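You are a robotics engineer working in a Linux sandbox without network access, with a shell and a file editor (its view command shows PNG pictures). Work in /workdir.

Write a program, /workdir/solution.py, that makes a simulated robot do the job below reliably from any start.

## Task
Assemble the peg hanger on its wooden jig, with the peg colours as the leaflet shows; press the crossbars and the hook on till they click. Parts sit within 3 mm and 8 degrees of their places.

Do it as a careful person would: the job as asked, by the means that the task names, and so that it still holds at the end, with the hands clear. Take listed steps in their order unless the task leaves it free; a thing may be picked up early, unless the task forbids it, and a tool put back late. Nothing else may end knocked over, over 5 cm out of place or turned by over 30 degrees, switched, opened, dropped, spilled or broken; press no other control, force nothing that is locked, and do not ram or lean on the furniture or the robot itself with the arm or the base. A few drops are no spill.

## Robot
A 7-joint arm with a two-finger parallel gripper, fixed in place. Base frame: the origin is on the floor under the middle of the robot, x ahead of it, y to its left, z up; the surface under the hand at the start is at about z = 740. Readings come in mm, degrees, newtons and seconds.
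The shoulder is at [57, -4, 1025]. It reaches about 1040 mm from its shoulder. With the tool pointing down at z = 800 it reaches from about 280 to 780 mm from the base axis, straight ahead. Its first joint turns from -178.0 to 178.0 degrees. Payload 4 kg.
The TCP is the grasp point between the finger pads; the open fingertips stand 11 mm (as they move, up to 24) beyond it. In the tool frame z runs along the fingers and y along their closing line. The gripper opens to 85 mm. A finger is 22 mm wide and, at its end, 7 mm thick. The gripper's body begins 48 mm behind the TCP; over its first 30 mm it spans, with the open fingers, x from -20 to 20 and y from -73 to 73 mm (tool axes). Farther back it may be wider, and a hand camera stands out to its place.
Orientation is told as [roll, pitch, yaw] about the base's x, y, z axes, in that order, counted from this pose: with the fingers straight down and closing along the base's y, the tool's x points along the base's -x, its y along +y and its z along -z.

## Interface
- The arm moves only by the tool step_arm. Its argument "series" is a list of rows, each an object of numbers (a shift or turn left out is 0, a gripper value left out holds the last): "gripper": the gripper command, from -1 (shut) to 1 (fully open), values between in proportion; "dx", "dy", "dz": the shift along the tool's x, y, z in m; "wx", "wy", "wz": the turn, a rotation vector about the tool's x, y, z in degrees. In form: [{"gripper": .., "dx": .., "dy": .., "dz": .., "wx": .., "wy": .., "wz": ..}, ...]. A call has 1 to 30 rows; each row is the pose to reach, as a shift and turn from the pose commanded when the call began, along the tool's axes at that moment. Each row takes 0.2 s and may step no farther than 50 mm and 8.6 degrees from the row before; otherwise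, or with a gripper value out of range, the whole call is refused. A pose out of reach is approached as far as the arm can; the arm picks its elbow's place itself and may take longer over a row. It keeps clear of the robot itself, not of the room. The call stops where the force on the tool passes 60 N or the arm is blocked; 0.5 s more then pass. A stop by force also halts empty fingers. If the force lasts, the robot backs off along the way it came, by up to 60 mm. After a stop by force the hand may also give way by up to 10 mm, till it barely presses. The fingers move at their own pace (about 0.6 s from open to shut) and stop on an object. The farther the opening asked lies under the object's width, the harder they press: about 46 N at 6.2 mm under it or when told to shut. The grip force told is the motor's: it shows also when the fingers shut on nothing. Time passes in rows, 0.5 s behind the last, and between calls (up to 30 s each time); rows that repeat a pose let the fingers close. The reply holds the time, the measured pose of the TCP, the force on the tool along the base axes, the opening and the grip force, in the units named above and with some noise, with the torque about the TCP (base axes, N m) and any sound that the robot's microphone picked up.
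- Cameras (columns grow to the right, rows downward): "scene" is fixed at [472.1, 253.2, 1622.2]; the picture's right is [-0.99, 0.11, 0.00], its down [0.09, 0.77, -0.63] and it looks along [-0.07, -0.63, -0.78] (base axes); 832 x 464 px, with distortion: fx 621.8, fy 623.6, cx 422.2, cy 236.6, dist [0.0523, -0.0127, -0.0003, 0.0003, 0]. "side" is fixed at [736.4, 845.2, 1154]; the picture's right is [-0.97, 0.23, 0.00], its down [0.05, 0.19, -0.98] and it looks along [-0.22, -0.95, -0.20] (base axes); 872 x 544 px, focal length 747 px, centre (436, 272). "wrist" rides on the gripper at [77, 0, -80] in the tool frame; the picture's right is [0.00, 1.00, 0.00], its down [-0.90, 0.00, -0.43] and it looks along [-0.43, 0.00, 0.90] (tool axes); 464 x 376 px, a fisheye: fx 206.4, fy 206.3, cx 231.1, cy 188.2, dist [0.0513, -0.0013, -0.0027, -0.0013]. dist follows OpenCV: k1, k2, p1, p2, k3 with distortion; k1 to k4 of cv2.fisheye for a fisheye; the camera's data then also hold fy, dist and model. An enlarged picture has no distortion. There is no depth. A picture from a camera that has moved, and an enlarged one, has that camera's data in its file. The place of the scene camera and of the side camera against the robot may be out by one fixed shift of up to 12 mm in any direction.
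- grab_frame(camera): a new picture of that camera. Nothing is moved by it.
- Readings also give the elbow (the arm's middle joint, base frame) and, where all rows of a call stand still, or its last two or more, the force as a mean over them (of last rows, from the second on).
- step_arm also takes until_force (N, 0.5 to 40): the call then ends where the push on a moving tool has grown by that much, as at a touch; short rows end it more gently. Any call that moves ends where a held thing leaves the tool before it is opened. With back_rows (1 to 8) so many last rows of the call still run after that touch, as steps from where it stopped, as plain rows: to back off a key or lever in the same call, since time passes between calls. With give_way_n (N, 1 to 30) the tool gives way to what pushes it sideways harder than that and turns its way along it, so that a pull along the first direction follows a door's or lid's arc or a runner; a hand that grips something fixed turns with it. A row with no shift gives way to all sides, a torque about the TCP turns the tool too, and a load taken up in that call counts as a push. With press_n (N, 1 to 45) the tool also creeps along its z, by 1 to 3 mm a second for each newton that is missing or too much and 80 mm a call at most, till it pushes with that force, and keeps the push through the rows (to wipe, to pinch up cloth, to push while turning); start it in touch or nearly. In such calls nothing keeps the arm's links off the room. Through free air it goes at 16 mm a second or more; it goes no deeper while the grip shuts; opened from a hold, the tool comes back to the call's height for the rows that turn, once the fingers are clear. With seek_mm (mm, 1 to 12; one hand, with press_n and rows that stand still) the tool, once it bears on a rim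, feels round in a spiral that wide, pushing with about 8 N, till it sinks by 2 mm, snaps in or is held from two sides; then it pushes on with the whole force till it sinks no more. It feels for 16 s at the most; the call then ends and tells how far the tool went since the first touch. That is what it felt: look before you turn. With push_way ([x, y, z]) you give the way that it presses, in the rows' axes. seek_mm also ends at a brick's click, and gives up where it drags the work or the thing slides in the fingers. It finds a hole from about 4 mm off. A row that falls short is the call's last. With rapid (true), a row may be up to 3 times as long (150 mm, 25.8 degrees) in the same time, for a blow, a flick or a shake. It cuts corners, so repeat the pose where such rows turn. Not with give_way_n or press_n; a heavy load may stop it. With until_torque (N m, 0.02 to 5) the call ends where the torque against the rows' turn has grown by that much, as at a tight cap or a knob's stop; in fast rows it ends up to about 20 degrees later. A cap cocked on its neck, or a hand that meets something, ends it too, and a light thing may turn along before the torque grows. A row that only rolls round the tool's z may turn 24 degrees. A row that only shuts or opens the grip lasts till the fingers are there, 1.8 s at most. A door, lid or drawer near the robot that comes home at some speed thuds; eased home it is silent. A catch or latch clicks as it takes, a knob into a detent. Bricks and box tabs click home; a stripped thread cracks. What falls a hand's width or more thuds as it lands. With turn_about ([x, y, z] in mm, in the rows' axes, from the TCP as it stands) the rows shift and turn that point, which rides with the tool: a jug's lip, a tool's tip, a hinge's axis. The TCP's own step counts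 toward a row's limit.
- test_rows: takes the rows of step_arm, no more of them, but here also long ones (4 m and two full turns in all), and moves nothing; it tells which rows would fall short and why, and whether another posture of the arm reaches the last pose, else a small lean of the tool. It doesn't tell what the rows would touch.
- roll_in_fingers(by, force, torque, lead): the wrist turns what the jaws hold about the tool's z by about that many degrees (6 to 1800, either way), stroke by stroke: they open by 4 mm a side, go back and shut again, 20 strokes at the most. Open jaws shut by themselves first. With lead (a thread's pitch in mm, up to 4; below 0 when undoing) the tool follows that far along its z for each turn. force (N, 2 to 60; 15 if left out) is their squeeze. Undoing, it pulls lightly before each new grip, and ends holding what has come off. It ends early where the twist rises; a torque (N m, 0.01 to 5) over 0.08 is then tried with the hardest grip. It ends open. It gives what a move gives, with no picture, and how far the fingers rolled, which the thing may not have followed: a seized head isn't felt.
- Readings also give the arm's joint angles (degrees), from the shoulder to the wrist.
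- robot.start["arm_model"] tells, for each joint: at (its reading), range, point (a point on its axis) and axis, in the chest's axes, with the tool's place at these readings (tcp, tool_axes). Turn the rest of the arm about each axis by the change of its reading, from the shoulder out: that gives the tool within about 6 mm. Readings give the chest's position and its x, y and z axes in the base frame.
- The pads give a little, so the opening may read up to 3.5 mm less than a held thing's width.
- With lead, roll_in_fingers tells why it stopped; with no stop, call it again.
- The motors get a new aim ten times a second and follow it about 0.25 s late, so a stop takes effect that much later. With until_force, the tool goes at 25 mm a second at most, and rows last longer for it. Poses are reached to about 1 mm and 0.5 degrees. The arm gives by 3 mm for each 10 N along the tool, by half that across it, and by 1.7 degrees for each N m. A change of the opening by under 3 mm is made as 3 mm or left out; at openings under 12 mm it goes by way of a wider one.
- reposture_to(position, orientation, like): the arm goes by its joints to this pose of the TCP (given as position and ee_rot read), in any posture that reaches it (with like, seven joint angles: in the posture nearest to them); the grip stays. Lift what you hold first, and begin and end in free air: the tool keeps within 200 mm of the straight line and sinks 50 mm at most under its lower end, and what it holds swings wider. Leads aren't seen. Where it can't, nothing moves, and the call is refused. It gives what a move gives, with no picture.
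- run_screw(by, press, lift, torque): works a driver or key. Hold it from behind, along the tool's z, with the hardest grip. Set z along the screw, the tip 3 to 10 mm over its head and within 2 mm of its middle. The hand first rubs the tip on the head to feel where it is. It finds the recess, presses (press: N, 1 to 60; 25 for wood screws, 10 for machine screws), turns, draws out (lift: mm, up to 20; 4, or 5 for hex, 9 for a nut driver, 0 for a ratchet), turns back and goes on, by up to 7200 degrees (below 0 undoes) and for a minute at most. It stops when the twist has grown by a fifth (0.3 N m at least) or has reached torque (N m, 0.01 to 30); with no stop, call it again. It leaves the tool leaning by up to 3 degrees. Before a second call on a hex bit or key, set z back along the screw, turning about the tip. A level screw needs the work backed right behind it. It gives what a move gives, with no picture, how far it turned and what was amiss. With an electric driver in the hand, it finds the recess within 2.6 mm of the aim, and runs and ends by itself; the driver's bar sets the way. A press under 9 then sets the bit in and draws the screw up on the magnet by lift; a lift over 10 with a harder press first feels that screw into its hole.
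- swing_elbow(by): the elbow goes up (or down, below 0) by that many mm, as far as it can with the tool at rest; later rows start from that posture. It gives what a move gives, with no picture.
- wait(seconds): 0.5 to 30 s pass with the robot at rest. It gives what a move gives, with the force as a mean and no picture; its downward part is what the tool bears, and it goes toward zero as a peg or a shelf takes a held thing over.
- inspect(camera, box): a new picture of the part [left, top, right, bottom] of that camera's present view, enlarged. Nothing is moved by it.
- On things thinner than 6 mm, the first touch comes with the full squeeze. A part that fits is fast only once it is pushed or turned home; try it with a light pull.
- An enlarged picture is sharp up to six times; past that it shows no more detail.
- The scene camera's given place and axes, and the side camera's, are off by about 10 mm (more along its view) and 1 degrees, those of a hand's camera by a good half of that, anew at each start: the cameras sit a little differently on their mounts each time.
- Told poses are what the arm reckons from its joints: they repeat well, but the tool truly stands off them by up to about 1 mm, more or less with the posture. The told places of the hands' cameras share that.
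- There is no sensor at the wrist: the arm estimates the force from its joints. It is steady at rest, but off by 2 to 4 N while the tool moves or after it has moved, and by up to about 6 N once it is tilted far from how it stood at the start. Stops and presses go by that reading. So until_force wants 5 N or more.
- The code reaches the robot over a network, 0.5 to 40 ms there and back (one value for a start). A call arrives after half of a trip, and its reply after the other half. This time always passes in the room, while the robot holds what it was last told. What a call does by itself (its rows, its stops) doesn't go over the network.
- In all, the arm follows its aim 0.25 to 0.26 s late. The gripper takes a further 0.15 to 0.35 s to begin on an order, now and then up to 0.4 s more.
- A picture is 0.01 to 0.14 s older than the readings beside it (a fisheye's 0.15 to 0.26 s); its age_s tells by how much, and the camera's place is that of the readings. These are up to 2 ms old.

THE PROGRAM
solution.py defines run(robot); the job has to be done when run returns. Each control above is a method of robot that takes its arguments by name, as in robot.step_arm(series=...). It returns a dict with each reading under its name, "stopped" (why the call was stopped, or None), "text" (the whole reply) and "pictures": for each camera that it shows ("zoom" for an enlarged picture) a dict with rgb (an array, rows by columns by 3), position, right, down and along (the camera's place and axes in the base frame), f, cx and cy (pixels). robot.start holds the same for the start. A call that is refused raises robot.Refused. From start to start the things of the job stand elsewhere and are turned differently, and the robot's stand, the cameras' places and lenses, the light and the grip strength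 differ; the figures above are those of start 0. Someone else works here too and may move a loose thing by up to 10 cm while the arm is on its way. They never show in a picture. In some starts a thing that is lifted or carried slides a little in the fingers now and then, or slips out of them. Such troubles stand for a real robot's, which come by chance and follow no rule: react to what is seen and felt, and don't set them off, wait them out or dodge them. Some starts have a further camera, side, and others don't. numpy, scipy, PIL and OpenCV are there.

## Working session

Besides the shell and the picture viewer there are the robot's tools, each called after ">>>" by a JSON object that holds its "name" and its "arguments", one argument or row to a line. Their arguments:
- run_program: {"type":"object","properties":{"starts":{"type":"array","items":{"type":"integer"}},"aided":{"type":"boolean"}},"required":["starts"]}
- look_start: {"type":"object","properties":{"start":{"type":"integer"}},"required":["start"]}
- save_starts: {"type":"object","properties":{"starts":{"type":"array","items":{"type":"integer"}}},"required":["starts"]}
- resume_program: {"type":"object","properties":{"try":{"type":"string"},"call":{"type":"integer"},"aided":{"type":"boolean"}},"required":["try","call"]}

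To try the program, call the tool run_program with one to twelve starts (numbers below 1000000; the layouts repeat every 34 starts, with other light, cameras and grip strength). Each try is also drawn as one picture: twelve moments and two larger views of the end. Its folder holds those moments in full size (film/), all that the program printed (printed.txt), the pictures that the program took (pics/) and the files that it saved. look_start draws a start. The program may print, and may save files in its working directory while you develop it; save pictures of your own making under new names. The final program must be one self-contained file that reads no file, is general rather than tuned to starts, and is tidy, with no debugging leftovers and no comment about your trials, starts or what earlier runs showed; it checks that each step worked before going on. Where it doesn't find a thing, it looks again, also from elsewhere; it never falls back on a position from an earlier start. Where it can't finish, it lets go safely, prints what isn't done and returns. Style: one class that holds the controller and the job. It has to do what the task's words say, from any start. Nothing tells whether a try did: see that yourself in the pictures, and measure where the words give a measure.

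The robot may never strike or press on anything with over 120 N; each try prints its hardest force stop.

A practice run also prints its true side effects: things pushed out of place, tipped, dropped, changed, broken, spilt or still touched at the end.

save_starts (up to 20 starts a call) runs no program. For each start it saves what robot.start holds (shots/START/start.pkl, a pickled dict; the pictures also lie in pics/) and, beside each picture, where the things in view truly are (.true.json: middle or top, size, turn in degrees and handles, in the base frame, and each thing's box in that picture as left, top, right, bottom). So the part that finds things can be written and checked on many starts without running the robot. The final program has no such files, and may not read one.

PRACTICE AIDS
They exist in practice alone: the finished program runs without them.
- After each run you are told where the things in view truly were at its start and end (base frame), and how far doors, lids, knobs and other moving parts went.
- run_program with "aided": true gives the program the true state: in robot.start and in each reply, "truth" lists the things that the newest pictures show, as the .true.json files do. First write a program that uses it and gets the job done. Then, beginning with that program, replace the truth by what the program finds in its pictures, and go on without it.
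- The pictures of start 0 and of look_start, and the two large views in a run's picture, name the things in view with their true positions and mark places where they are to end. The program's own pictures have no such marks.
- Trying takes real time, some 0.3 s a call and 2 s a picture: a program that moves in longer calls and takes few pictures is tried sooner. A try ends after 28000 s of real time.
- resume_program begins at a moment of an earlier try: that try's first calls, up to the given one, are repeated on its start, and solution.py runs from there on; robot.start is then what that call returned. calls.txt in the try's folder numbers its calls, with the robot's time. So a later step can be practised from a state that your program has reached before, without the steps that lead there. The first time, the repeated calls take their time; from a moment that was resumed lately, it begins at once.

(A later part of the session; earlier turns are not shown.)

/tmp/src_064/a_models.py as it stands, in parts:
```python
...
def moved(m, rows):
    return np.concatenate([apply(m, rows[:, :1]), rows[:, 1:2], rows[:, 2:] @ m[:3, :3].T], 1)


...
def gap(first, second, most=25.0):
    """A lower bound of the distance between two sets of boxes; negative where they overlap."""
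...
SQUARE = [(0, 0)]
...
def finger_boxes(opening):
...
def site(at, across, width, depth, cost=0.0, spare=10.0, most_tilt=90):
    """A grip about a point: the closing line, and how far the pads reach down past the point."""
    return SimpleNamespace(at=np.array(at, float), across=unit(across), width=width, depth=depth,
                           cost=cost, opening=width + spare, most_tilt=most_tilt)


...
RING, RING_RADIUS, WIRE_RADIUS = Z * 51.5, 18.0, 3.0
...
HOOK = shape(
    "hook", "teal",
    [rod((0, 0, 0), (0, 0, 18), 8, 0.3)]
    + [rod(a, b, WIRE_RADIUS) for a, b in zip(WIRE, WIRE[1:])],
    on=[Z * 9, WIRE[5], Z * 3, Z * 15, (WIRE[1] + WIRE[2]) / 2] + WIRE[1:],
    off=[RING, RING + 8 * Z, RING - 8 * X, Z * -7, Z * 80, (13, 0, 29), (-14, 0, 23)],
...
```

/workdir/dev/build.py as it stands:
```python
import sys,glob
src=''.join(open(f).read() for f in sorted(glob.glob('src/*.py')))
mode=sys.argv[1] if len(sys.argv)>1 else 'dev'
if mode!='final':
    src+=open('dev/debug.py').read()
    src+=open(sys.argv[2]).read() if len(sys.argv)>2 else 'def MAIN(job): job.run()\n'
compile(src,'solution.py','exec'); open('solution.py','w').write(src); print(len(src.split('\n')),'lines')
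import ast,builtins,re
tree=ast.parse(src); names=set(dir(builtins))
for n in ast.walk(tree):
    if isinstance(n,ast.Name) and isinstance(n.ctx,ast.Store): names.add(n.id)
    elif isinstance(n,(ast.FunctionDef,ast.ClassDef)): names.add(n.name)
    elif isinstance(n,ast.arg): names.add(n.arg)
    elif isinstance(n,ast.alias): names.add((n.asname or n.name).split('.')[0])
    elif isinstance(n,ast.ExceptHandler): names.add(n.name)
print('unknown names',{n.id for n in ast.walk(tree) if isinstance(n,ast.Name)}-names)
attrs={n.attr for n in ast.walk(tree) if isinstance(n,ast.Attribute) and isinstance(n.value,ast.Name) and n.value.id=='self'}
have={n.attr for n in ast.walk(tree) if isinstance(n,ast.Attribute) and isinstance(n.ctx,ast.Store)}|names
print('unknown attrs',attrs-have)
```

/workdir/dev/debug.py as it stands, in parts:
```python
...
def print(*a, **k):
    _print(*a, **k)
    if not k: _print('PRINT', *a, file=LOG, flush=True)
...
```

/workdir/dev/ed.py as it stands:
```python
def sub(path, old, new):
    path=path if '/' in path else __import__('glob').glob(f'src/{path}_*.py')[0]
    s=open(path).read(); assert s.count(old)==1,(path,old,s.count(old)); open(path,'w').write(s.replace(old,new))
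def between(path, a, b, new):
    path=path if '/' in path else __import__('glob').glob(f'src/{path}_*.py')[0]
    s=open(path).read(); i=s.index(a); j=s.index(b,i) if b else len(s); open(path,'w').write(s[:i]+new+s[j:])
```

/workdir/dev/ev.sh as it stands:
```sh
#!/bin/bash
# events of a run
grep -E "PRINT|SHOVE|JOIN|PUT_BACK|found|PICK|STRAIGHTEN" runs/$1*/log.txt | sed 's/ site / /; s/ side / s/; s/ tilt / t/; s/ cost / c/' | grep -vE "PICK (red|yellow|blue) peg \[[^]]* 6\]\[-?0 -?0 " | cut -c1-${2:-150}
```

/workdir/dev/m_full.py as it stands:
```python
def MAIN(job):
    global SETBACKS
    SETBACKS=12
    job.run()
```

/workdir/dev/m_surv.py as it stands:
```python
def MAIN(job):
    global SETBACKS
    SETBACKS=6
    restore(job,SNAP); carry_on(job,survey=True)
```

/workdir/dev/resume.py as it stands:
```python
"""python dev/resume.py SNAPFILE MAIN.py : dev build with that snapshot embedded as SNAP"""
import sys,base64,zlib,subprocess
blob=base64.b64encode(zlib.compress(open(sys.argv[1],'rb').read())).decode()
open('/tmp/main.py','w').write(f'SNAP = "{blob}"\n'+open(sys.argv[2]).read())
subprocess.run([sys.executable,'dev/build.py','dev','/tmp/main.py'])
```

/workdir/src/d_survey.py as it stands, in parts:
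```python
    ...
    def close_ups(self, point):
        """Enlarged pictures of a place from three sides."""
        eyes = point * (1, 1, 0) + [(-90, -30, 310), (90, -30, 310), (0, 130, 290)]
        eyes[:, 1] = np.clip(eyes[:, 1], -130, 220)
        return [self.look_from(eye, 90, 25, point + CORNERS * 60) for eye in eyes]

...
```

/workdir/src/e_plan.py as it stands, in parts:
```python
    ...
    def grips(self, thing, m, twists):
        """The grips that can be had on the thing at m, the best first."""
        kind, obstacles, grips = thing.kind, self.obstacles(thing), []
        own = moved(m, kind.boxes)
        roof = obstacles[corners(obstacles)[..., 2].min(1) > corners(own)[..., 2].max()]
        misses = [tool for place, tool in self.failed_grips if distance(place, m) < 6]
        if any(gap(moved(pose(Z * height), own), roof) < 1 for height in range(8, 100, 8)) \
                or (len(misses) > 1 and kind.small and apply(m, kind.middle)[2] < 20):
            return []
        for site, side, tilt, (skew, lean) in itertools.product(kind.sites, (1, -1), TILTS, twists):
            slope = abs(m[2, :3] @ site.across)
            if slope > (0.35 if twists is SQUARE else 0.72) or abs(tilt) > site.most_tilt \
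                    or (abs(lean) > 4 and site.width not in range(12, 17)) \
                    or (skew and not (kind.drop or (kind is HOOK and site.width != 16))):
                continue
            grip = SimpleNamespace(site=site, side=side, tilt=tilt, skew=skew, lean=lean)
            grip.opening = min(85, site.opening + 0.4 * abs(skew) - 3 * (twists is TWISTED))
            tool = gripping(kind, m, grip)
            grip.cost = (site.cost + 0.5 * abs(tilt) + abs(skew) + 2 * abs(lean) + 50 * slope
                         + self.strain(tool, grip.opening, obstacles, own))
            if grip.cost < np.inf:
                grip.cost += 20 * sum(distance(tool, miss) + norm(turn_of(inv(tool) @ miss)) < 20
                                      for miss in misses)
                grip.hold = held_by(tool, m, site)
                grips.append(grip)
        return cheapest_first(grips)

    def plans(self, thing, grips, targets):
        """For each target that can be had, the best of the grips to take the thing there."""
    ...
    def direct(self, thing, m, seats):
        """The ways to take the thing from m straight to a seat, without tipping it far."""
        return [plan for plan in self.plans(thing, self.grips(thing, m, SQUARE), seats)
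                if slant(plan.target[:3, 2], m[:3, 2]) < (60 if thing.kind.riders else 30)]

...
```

```bash
cd /workdir && grep -n -A14 "#405 PICK" runs/066_start407/log.txt | cut -c1-200; grep -n -A14 "#76 PICK" runs/066_start407/log.txt | cut -c1-200;  grep -n -A8 "#67 PICK" runs/065_start406/log.txt | cut -c1-200; grep -A12 "#380 PICK" runs/065_start406/log.txt | cut -c1-200
```

```text
908:#405 PICK blue peg [-75 33 31][0 0 0] site [0 0 62] w 16 side -1 tilt 0 0 0 cost 28 -> [252 72 0][0 0 0]
909-#406  step8 g25 [-75 33 172.5] psi 90 lean 0 err [0 -0 0.5] 0.3 F [1 0 0] op 25.1  
910-#407  fit934 blue peg v1 sup 0.99 [-75.3 32.8 31][-0.1 -0.2 1.5] d [-0.4 -0.1 0] [-0.1 -0.2 1.5]
911-#408  step3  [-75.3 32.5 161.7] psi 92 lean 0 err [0.1 -0.4 -0.3] 0.2 F [0 0 0] op 25.1  
912-#409  step22 uf [-75.7 33.1 92.8] psi 92 lean 0 err [-0.2 0.2 -0.2] 0.2 F [0 1 0] op 25.1  
913-#410  step3  [-75.7 33.1 102.3] psi 92 lean 0 err [-0.2 0.2 0.3] 0.2 F [0 0 0] op 25.1  
914-#411  step3 g0 [-75.5 33.3 102.2] psi 91 lean 0 err [0.1 0.3 0.1] 0.1 F [0 1 0] op 19.4  
915-#412  step3 g27 [-75.5 33.3 102.2] psi 91 lean 0 err [0.1 0.3 0.1] 0.1 F [0 0 0] op 27.4  
916-PRINT the fingers have missed the blue peg
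917-#413  step9  [-75.2 33 162.1] psi 91 lean 0 err [0.3 -0.3 -0.1] 0.0 F [0 2 -1] op 27.4  
918-#413 REVIEW
919-#414  step19 g85 [-16.1 30.2 247.3] psi -0 lean 15 err [0.2 0.2 -0.5] 0.1 F [-1 0 -1] op 85.1  
920-#416  step20 g85 [-0.3 64.8 244] psi 90 lean 20 err [-0.3 -0.2 0.5] 0.1 F [1 0 0] op 85.1  
921-#418  step20 g85 [16.3 29.7 247.8] psi -180 lean 15 err [-0 -0.3 -0] 0.2 F [0 1 -1] op 85.1  
922-#419  fit935 spine v3 sup 0.97 [-0.3 -0.1 69.5][-0.5 0.2 0.2] d [-0.2 0 -0.5] [-0.5 0.2 0.2]
143:#76 PICK blue peg [-90.6 54.8 15.5][60.4 62.4 -48.2] site [0 0 26] w 8 side -1 tilt 10 30 -4 cost 137 -> [-101 132 5][0 87 0]
144-#77  step13 g29 [-74.2 41.7 110.8] psi 78 lean 11 err [0 -0.4 0.4] 0.1 F [0 1 2] op 28.9  
145-#78  fit379 blue peg v1 sup 0.93 [-91.7 55.6 11.4][56.6 70 -54.2] d [-0.5 0.8 -5.2] [-0.7 9.5 0.1]
146-#79  step3  [-75.7 41 95.8] psi 77 lean 11 err [0.2 -0.3 0.2] 0.2 F [-1 2 -1] op 28.9  
147-#80  step23 uf [-82.4 31.3 35.6] psi 77 lean 11 err [0.7 0.7 7.8] 0.2 F [-1 2 1] op 28.9 stopped in row 20: the force on the tool chan ["stopped in row 20: the force on the tool changed by as much
148-#81  step3  [-81.8 32.4 36.9] psi 77 lean 11 err [0.4 0.4 0.2] 0.2 F [-2 2 -1] op 28.9  
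149-#82  step3 g0 [-82.8 32.3 37.4] psi 78 lean 11 err [-0.8 0.2 0.6] 1.0 F [-2 0 0] op 18.2  
150-#83  step3 g29 [-82.2 32.7 36.5] psi 77 lean 11 err [-0.2 0.5 -0.3] 0.4 F [-2 1 0] op 29.3  
151-PRINT the fingers have missed the blue peg
152-#84  step8  [-82.4 33 96.1] psi 77 lean 11 err [-0.2 0.4 -0.4] 0.0 F [0 2 0] op 29.3  
153-#84 REVIEW
154-#85  step17 g85 [-16.9 30.6 247.6] psi 0 lean 15 err [-0.5 0.6 -0.2] 0.2 F [0 1 0] op 85.1  
155-#87  step20 g85 [-0.1 65.1 243.3] psi 90 lean 20 err [-0.1 0.1 -0.2] 0.2 F [0 1 0] op 85.1  
156-#89  step20 g85 [16.1 30.3 247.7] psi 180 lean 15 err [-0.2 0.3 -0.1] 0.3 F [0 -1 -1] op 85.1  
157-#90  fit380 spine v3 sup 0.00 [0 0 70][0 0 0] d [0 0 0] [0 0 0]
134:#67 PICK yellow peg [-1.4 34.5 13.5][74.8 -41 -30.9] site [0 0 26] w 10.4 side -1 tilt 0 15 0 cost 115 -> [-101 132 4][67.8 67.8 70.2]
135-#68  step14 g25 [-20.9 16.8 107] psi 28 lean 0 err [-0.4 -0.4 -0.3] 0.2 F [-1 0 0] op 24.9  
136-#69  fit392 yellow peg v1 sup 0.12 [-2.5 33.6 15.7][77.7 -43.2 -29.6] d [-1.2 -1 0] [1.9 -3.2 0.1]
137-PRINT the yellow peg is not where it should be
138-#70  step8  [-20.6 16.8 166.9] psi 28 lean 0 err [0.3 -0 -0.1] 0.1 F [0 0 0] op 24.9  
139-#70 REVIEW
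140-#71  step10 g85 [-16.7 29.8 247.5] psi 0 lean 15 err [-0.4 -0.2 -0.2] 0.3 F [-1 -1 -2] op 85.1  
141-#73  step20 g85 [-0.1 64.8 243.4] psi 90 lean 20 err [-0.1 -0.1 -0.1] 0.2 F [-2 0 -1] op 85.1  
142-#75  step20 g85 [16.3 29.5 247.6] psi 180 lean 15 err [-0.1 -0.5 -0.2] 0.2 F [-1 1 0] op 85.1  
#380 PICK yellow peg [-102.7 131.3 5][-0.2 87 0.3] site [0 0 62] w 12 side 1 tilt 4 0 0 cost 29 -> [219 72 5][0 87 0]
#381  step8 g21 [-35.1 131.3 95.7] psi 0 lean 4 err [0 -0.4 -0.5] 0.2 F [-2 0 0] op 20.5  
#382  fit668 yellow peg v1 sup 0.94 [-102.3 131 5][-0.1 87 0.2] d [0.3 -0.4 -0] [0 0 -0.1]
#383  step3  [-35.3 131.2 86.2] psi 0 lean 4 err [0.1 -0.1 -0.1] 0.2 F [-2 0 0] op 20.5  
#384  step17 uf [-39.5 131 26.3] psi 0 lean 4 err [0.2 -0.2 -0.1] 0.2 F [-2 2 0] op 20.5  
#385  step3 g0 [-39.5 131 26.3] psi 0 lean 4 err [0.2 -0.2 -0.1] 0.2 F [-2 1 0] op 0.0  
#386  step3 g21 [-39.5 131 26.4] psi 0 lean 4 err [0.2 -0.2 -0] 0.2 F [-2 2 0] op 20.9  
PRINT the fingers have missed the yellow peg
#387  step8  [-39.7 130.9 86.2] psi 0 lean 4 err [-0.2 -0.1 -0.2] 0.0 F [-2 0 0] op 20.9  
#387 REVIEW
#388  step8 g85 [-15.4 30.1 247.1] psi 0 lean 15 err [0.9 0.1 -0.6] 0.3 F [-1 0 -2] op 85.1  
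#390  step20 g85 [-0.1 65.1 243.5] psi 90 lean 20 err [-0.1 0.1 -0] 0.2 F [-1 0 0] op 85.1  
#392  step20 g85 [15.7 29.8 247.4] psi 180 lean 15 err [-0.6 -0.2 -0.4] 0.2 F [-1 -1 0] op 85.1  
```

```bash
cd /workdir && cat > /tmp/e.py <<'E'
exec(open('dev/ed.py').read())
sub('e','''            if grip.cost < np.inf:
                grip.cost += 20''','''            if grip.cost < np.inf and gap(moved(tool, finger_boxes(site.width)), obstacles) > -1:
                grip.cost += 20''')
sub('e','''        return [plan for plan in self.plans(thing, self.grips(thing, m, SQUARE), seats)
''','''        grips = [grip for grip in self.grips(thing, m, SQUARE)
                 if thing.kind is not HOOK or grip.site.at[2] < RING[2] - RING_RADIUS]
        return [plan for plan in self.plans(thing, grips, seats)
''')
E
python /tmp/e.py; awk 'length>100' src/*.py; python - <<'E'
exec(open('dev/off.py').read())
print([(s.at[2].round(),s.width) for s in HOOK.sites if s.at[2] < RING[2]-RING_RADIUS], min(s.at[2] for s in HOOK.sites[6:]))
E
sed -i 's/SETBACKS=6/SETBACKS=10/' dev/m_surv.py; python dev/resume.py runs/064_start402/snap444.pkl dev/m_surv.py
```

```text
[(np.float64(10.0), 16), (np.float64(17.0), 16), (np.float64(24.0), 6), (np.float64(10.0), 16), (np.float64(10.0), 16), (np.float64(10.0), 16)] 42.53424771717429
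1955 lines
unknown names set()
unknown attrs set()
```

>>> {"name": "resume_program", "arguments": {
  "try": "064_start402",
  "call": 444
}}

```text
start 402: the program ran to its end; ended at 2174 s after 786 calls; force stops 0; side effects: ph blue1 on the floor; picture: runs/067_start402/film.png
truly, at the start (base frame, mm): hanger spine middle [776.0, -345.0, 754.0], turned -40.0 degrees; red peg middle [272.0, -626.0, 779.0], turned -135.0 degrees; red peg middle [272.0, -569.0, 779.0], turned -135.0 degrees; red peg middle [244.0, -711.0, 779.0], turned -135.0 degrees; red peg middle [244.0, -654.0, 779.0], turned -135.0 degrees; yellow peg middle [187.0, -654.0, 779.0], turned -135.0 degrees; yellow peg middle [329.0, -626.0, 779.0], turned -135.0 degrees; yellow peg middle [244.0, -598.0, 779.0], turned -135.0 degrees; yellow peg middle [272.0, -682.0, 779.0], turned -135.0 degrees; blue peg middle [301.0, -654.0, 779.0], turned -135.0 degrees; blue peg middle [216.0, -626.0, 779.0], turned -135.0 degrees; blue peg middle [301.0, -598.0, 779.0], turned -135.0 degrees; blue peg middle [216.0, -682.0, 779.0], turned -135.0 degrees; white crossbar middle [589.0, -382.0, 744.0], turned -149.0 degrees; white crossbar middle [385.0, -422.0, 744.0], turned 128.0 degrees; white crossbar middle [618.0, -276.0, 744.0], turned -133.0 degrees
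truly, at the end (base frame, mm): hanger spine middle [467.0, -503.0, 824.0], turned -135.0 degrees; red peg middle [543.0, -473.0, 805.0], turned -135.0 degrees; red peg middle [568.0, -498.0, 805.0], turned -135.0 degrees; red peg middle [496.0, -426.0, 805.0], turned -137.0 degrees; red peg middle [472.0, -401.0, 805.0], turned 45.0 degrees; yellow peg middle [443.0, -480.0, 805.0], turned -134.0 degrees; yellow peg middle [515.0, -550.0, 805.0], turned -134.0 degrees; yellow peg middle [491.0, -526.0, 805.0], turned -135.0 degrees; yellow peg middle [419.0, -454.0, 805.0], turned -134.0 degrees; blue peg middle [125.0, -479.0, 5.0], turned 133.0 degrees; blue peg middle [437.0, -579.0, 805.0], turned 45.0 degrees; blue peg middle [462.0, -604.0, 805.0], turned -135.0 degrees; blue peg middle [391.0, -533.0, 805.0], turned 45.0 degrees; white crossbar middle [414.0, -556.0, 824.0], turned -135.0 degrees; white crossbar middle [520.0, -450.0, 824.0], turned 45.0 degrees; white crossbar middle [467.0, -503.0, 824.0], turned -135.0 degrees
the arm was stopped on its way (stopped in row 8: the held thing left the tool; the commanded pose is now the measured one)
no blue peg is to be found
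no blue peg is to be found
no blue peg is to be found
no blue peg is to be found
no blue peg is to be found
no blue peg is to be found
no blue peg is to be found
no blue peg is to be found
Not done: blue peg
calls 785 cpu 206 clock 2173.8
```

```bash
cd /workdir && bash dev/ev.sh 067 170 | head -16; grep -B16 -A4 -m1 "PRINT the arm was stopped" runs/067_start402/log.txt | cut -c1-200
```

```text
#31   found hook [163.5 115.5 9.5][-85.2 -49.6 45.5]
#31   found blue peg [-204.5 89.4 10][87.9 4.2 4.3]
#31 PICK blue peg [-75 33 31][0 0 0] [0 0 62] w 16 s-1 t0 0 0 c34 -> [272 72 0][0 0 0]
#43 PICK blue peg [272 71.4 0][-0 0 0.1] [0 0 62] w 12 s1 t0 0 0 c22 -> [0 0 0][0 0 0]
#50 SHOVE blue peg rake [-201 57 11] [0.1 -1 0] [-201.1 100.5 89.3] psi 90 lean 0 [0 -95 0] -> [-208 -33 9]
#69   SHOVED to [-202 50 11] [0.1 -1 0]
#70 SHOVE blue peg rake [-202 50 11] [0.1 -1 0] [-208.4 18.8 87.8] psi 0 lean 12 [0 80 0] -> [-204 119 9]
#89   SHOVED to [-199 65 11] [-0 -1 0]
#90 SHOVE blue peg rake [-199 65 11] [-0 -1 0] [-208.7 28.3 89.2] psi 0 lean 0 [0 55 0] -> [-199 119 9]
#109   SHOVED to [-199 66 11] [-0 -1 0]
#110 SHOVE blue peg rake [-199 66 11] [-0 -1 0] [-207.1 9.9 87] psi 90 lean 0 [0 74 0] -> [-199 120 9]
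PRINT the arm was stopped on its way (stopped in row 8: the held thing left the tool; the commanded pose is now the measured one)
#201   found hook [163.4 115.6 9.5][-85.2 -49.6 45.4]
#201   found blue peg [-198.3 98.6 10][88 -2.3 -2.4]
#201 PICK blue peg [-198.3 98.6 10][88 -2.3 -2.4] [0 0 33] w 66 s-1 t0 0 0 c90 -> [239 72 4][67.8 67.8 70.2]
#212 PICK blue peg [238.6 72.9 4][67.7 68 70.4] [0 0 62] w 16 s1 t32 0 0 c48 -> [272 72 0][0 0 -60]
#109  fit350 blue peg v6 sup 0.55 [-198.5 98.5 9.9][34.9 -101.4 105.7] d [0.1 5 -2.4] [-1.5 -5.4 8.7]
#109  fit351 blue peg v6 sup 0.57 [-200.7 32.4 13.6][2.9 129.9 122.6] d [0.1 4.8 -2.4] [-1.3 0.5 7.7]
#109  fit352 blue peg v6 sup 0.40 [-201 31.7 12.3][-67.5 72.2 67.6] d [0.1 4.1 -2.3] [1 1.1 7.3]
#109  fit353 blue peg v6 sup 0.77 [-198.3 98.5 10][-2 -124.1 128.5] d [0 -0.1 0] [-0 0 -0.1]
#109   SHOVED to [-199 66 11] [-0 -1 0]
#110  fit354 blue peg v1 sup 0.54 [30.5 -1.8 74.8][-1.6 -157.7 -2.3] d [0.1 0.1 0.5] [0 0.1 0]
#110 SHOVE blue peg rake [-199 66 11] [-0 -1 0] [-207.1 9.9 87] psi 90 lean 0 [0 74 0] -> [-199 120 9]
#111  step11  [-207.2 9.6 196.6] psi 90 lean 0 err [-0.1 -0.3 -0.4] 0.3 F [-2 1 -2] op 11.8  
#112  step3  [-206.1 9.7 187.3] psi 90 lean 0 err [1.1 -0.1 0.3] 0.3 F [-1 0 -2] op 11.8  
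#113  step3  [-207.9 10.1 187] psi 90 lean 0 err [-0.7 0.2 -0] 0.3 F [-1 0 -2] op 11.8  
#115  step28 uf [-207.4 10.3 87.1] psi 90 lean 0 err [-0.2 0.4 0.1] 0.3 F [0 1 -2] op 11.8  
#116  step27 uf [-207.6 25.9 87] psi 90 lean 0 err [-0.4 -57.5 -0] 0.4 F [1 -1 -2] op 11.8 stopped in row 8: the force on the tool chang ["stopped in row 8: the force on the tool changed by as much as
#117  step5  [-207.1 10.1 87.1] psi 90 lean 0 err [-0 0.2 0.1] 0.5 F [-1 0 -4] op 11.8  
#118  step13  [-207.9 10.1 196.8] psi 90 lean 0 err [-0.7 0.2 -0.2] 0.4 F [0 -1 -3] op 11.8  
#119  step8  [-288.3 125.9 205.8] psi 90 lean 25 err [0.2 -0.4 0.9] 0.4 F [0 -1 -3] op 11.8  
#121  step8  [-109 126 205.1] psi 90 lean 25 err [-0.4 -0.3 0.2] 0.1 F [0 -1 -2] op 0.0 stopped in row 8: the held thing left the too ['heard: thud', 'stopped in row 8: the held thing left the tool; t
PRINT the arm was stopped on its way (stopped in row 8: the held thing left the tool; the commanded pose is now the measured one)
#122  step9  [-109 125.8 265.5] psi 90 lean 25 err [0 -0.1 0.4] 0.0 F [-1 0 -4] op 0.0  ['heard: thud, thud']
#122 REVIEW
#123  step21 g85 [-16.4 30.1 247.3] psi 0 lean 15 err [-0.1 0.1 -0.5] 0.1 F [-1 0 -3] op 85.1  
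#125  step20 g85 [0.3 65.1 243.5] psi 90 lean 20 err [0.3 0.1 0] 0.3 F [0 0 -3] op 85.1  
```

```bash
cd /workdir && cat > /tmp/e.py <<'E'
exec(open('dev/ed.py').read())
sub('d','''        """Enlarged pictures of a place from three sides."""
''','''        """Enlarged pictures of a place from three sides; what is held stays over the table."""
''')
sub('d','''np.clip(eyes[:, 1], -130, 220)''','''np.clip(eyes[:, 1], -130, self.table[1, 1] - 200 if self.held else 220)''')
E
python /tmp/e.py; awk 'length>100' src/*.py; sed -i 's/SETBACKS=12/SETBACKS=16/' dev/m_full.py; python dev/build.py dev dev/m_full.py
```

```text
1954 lines
unknown names set()
unknown attrs set()
```

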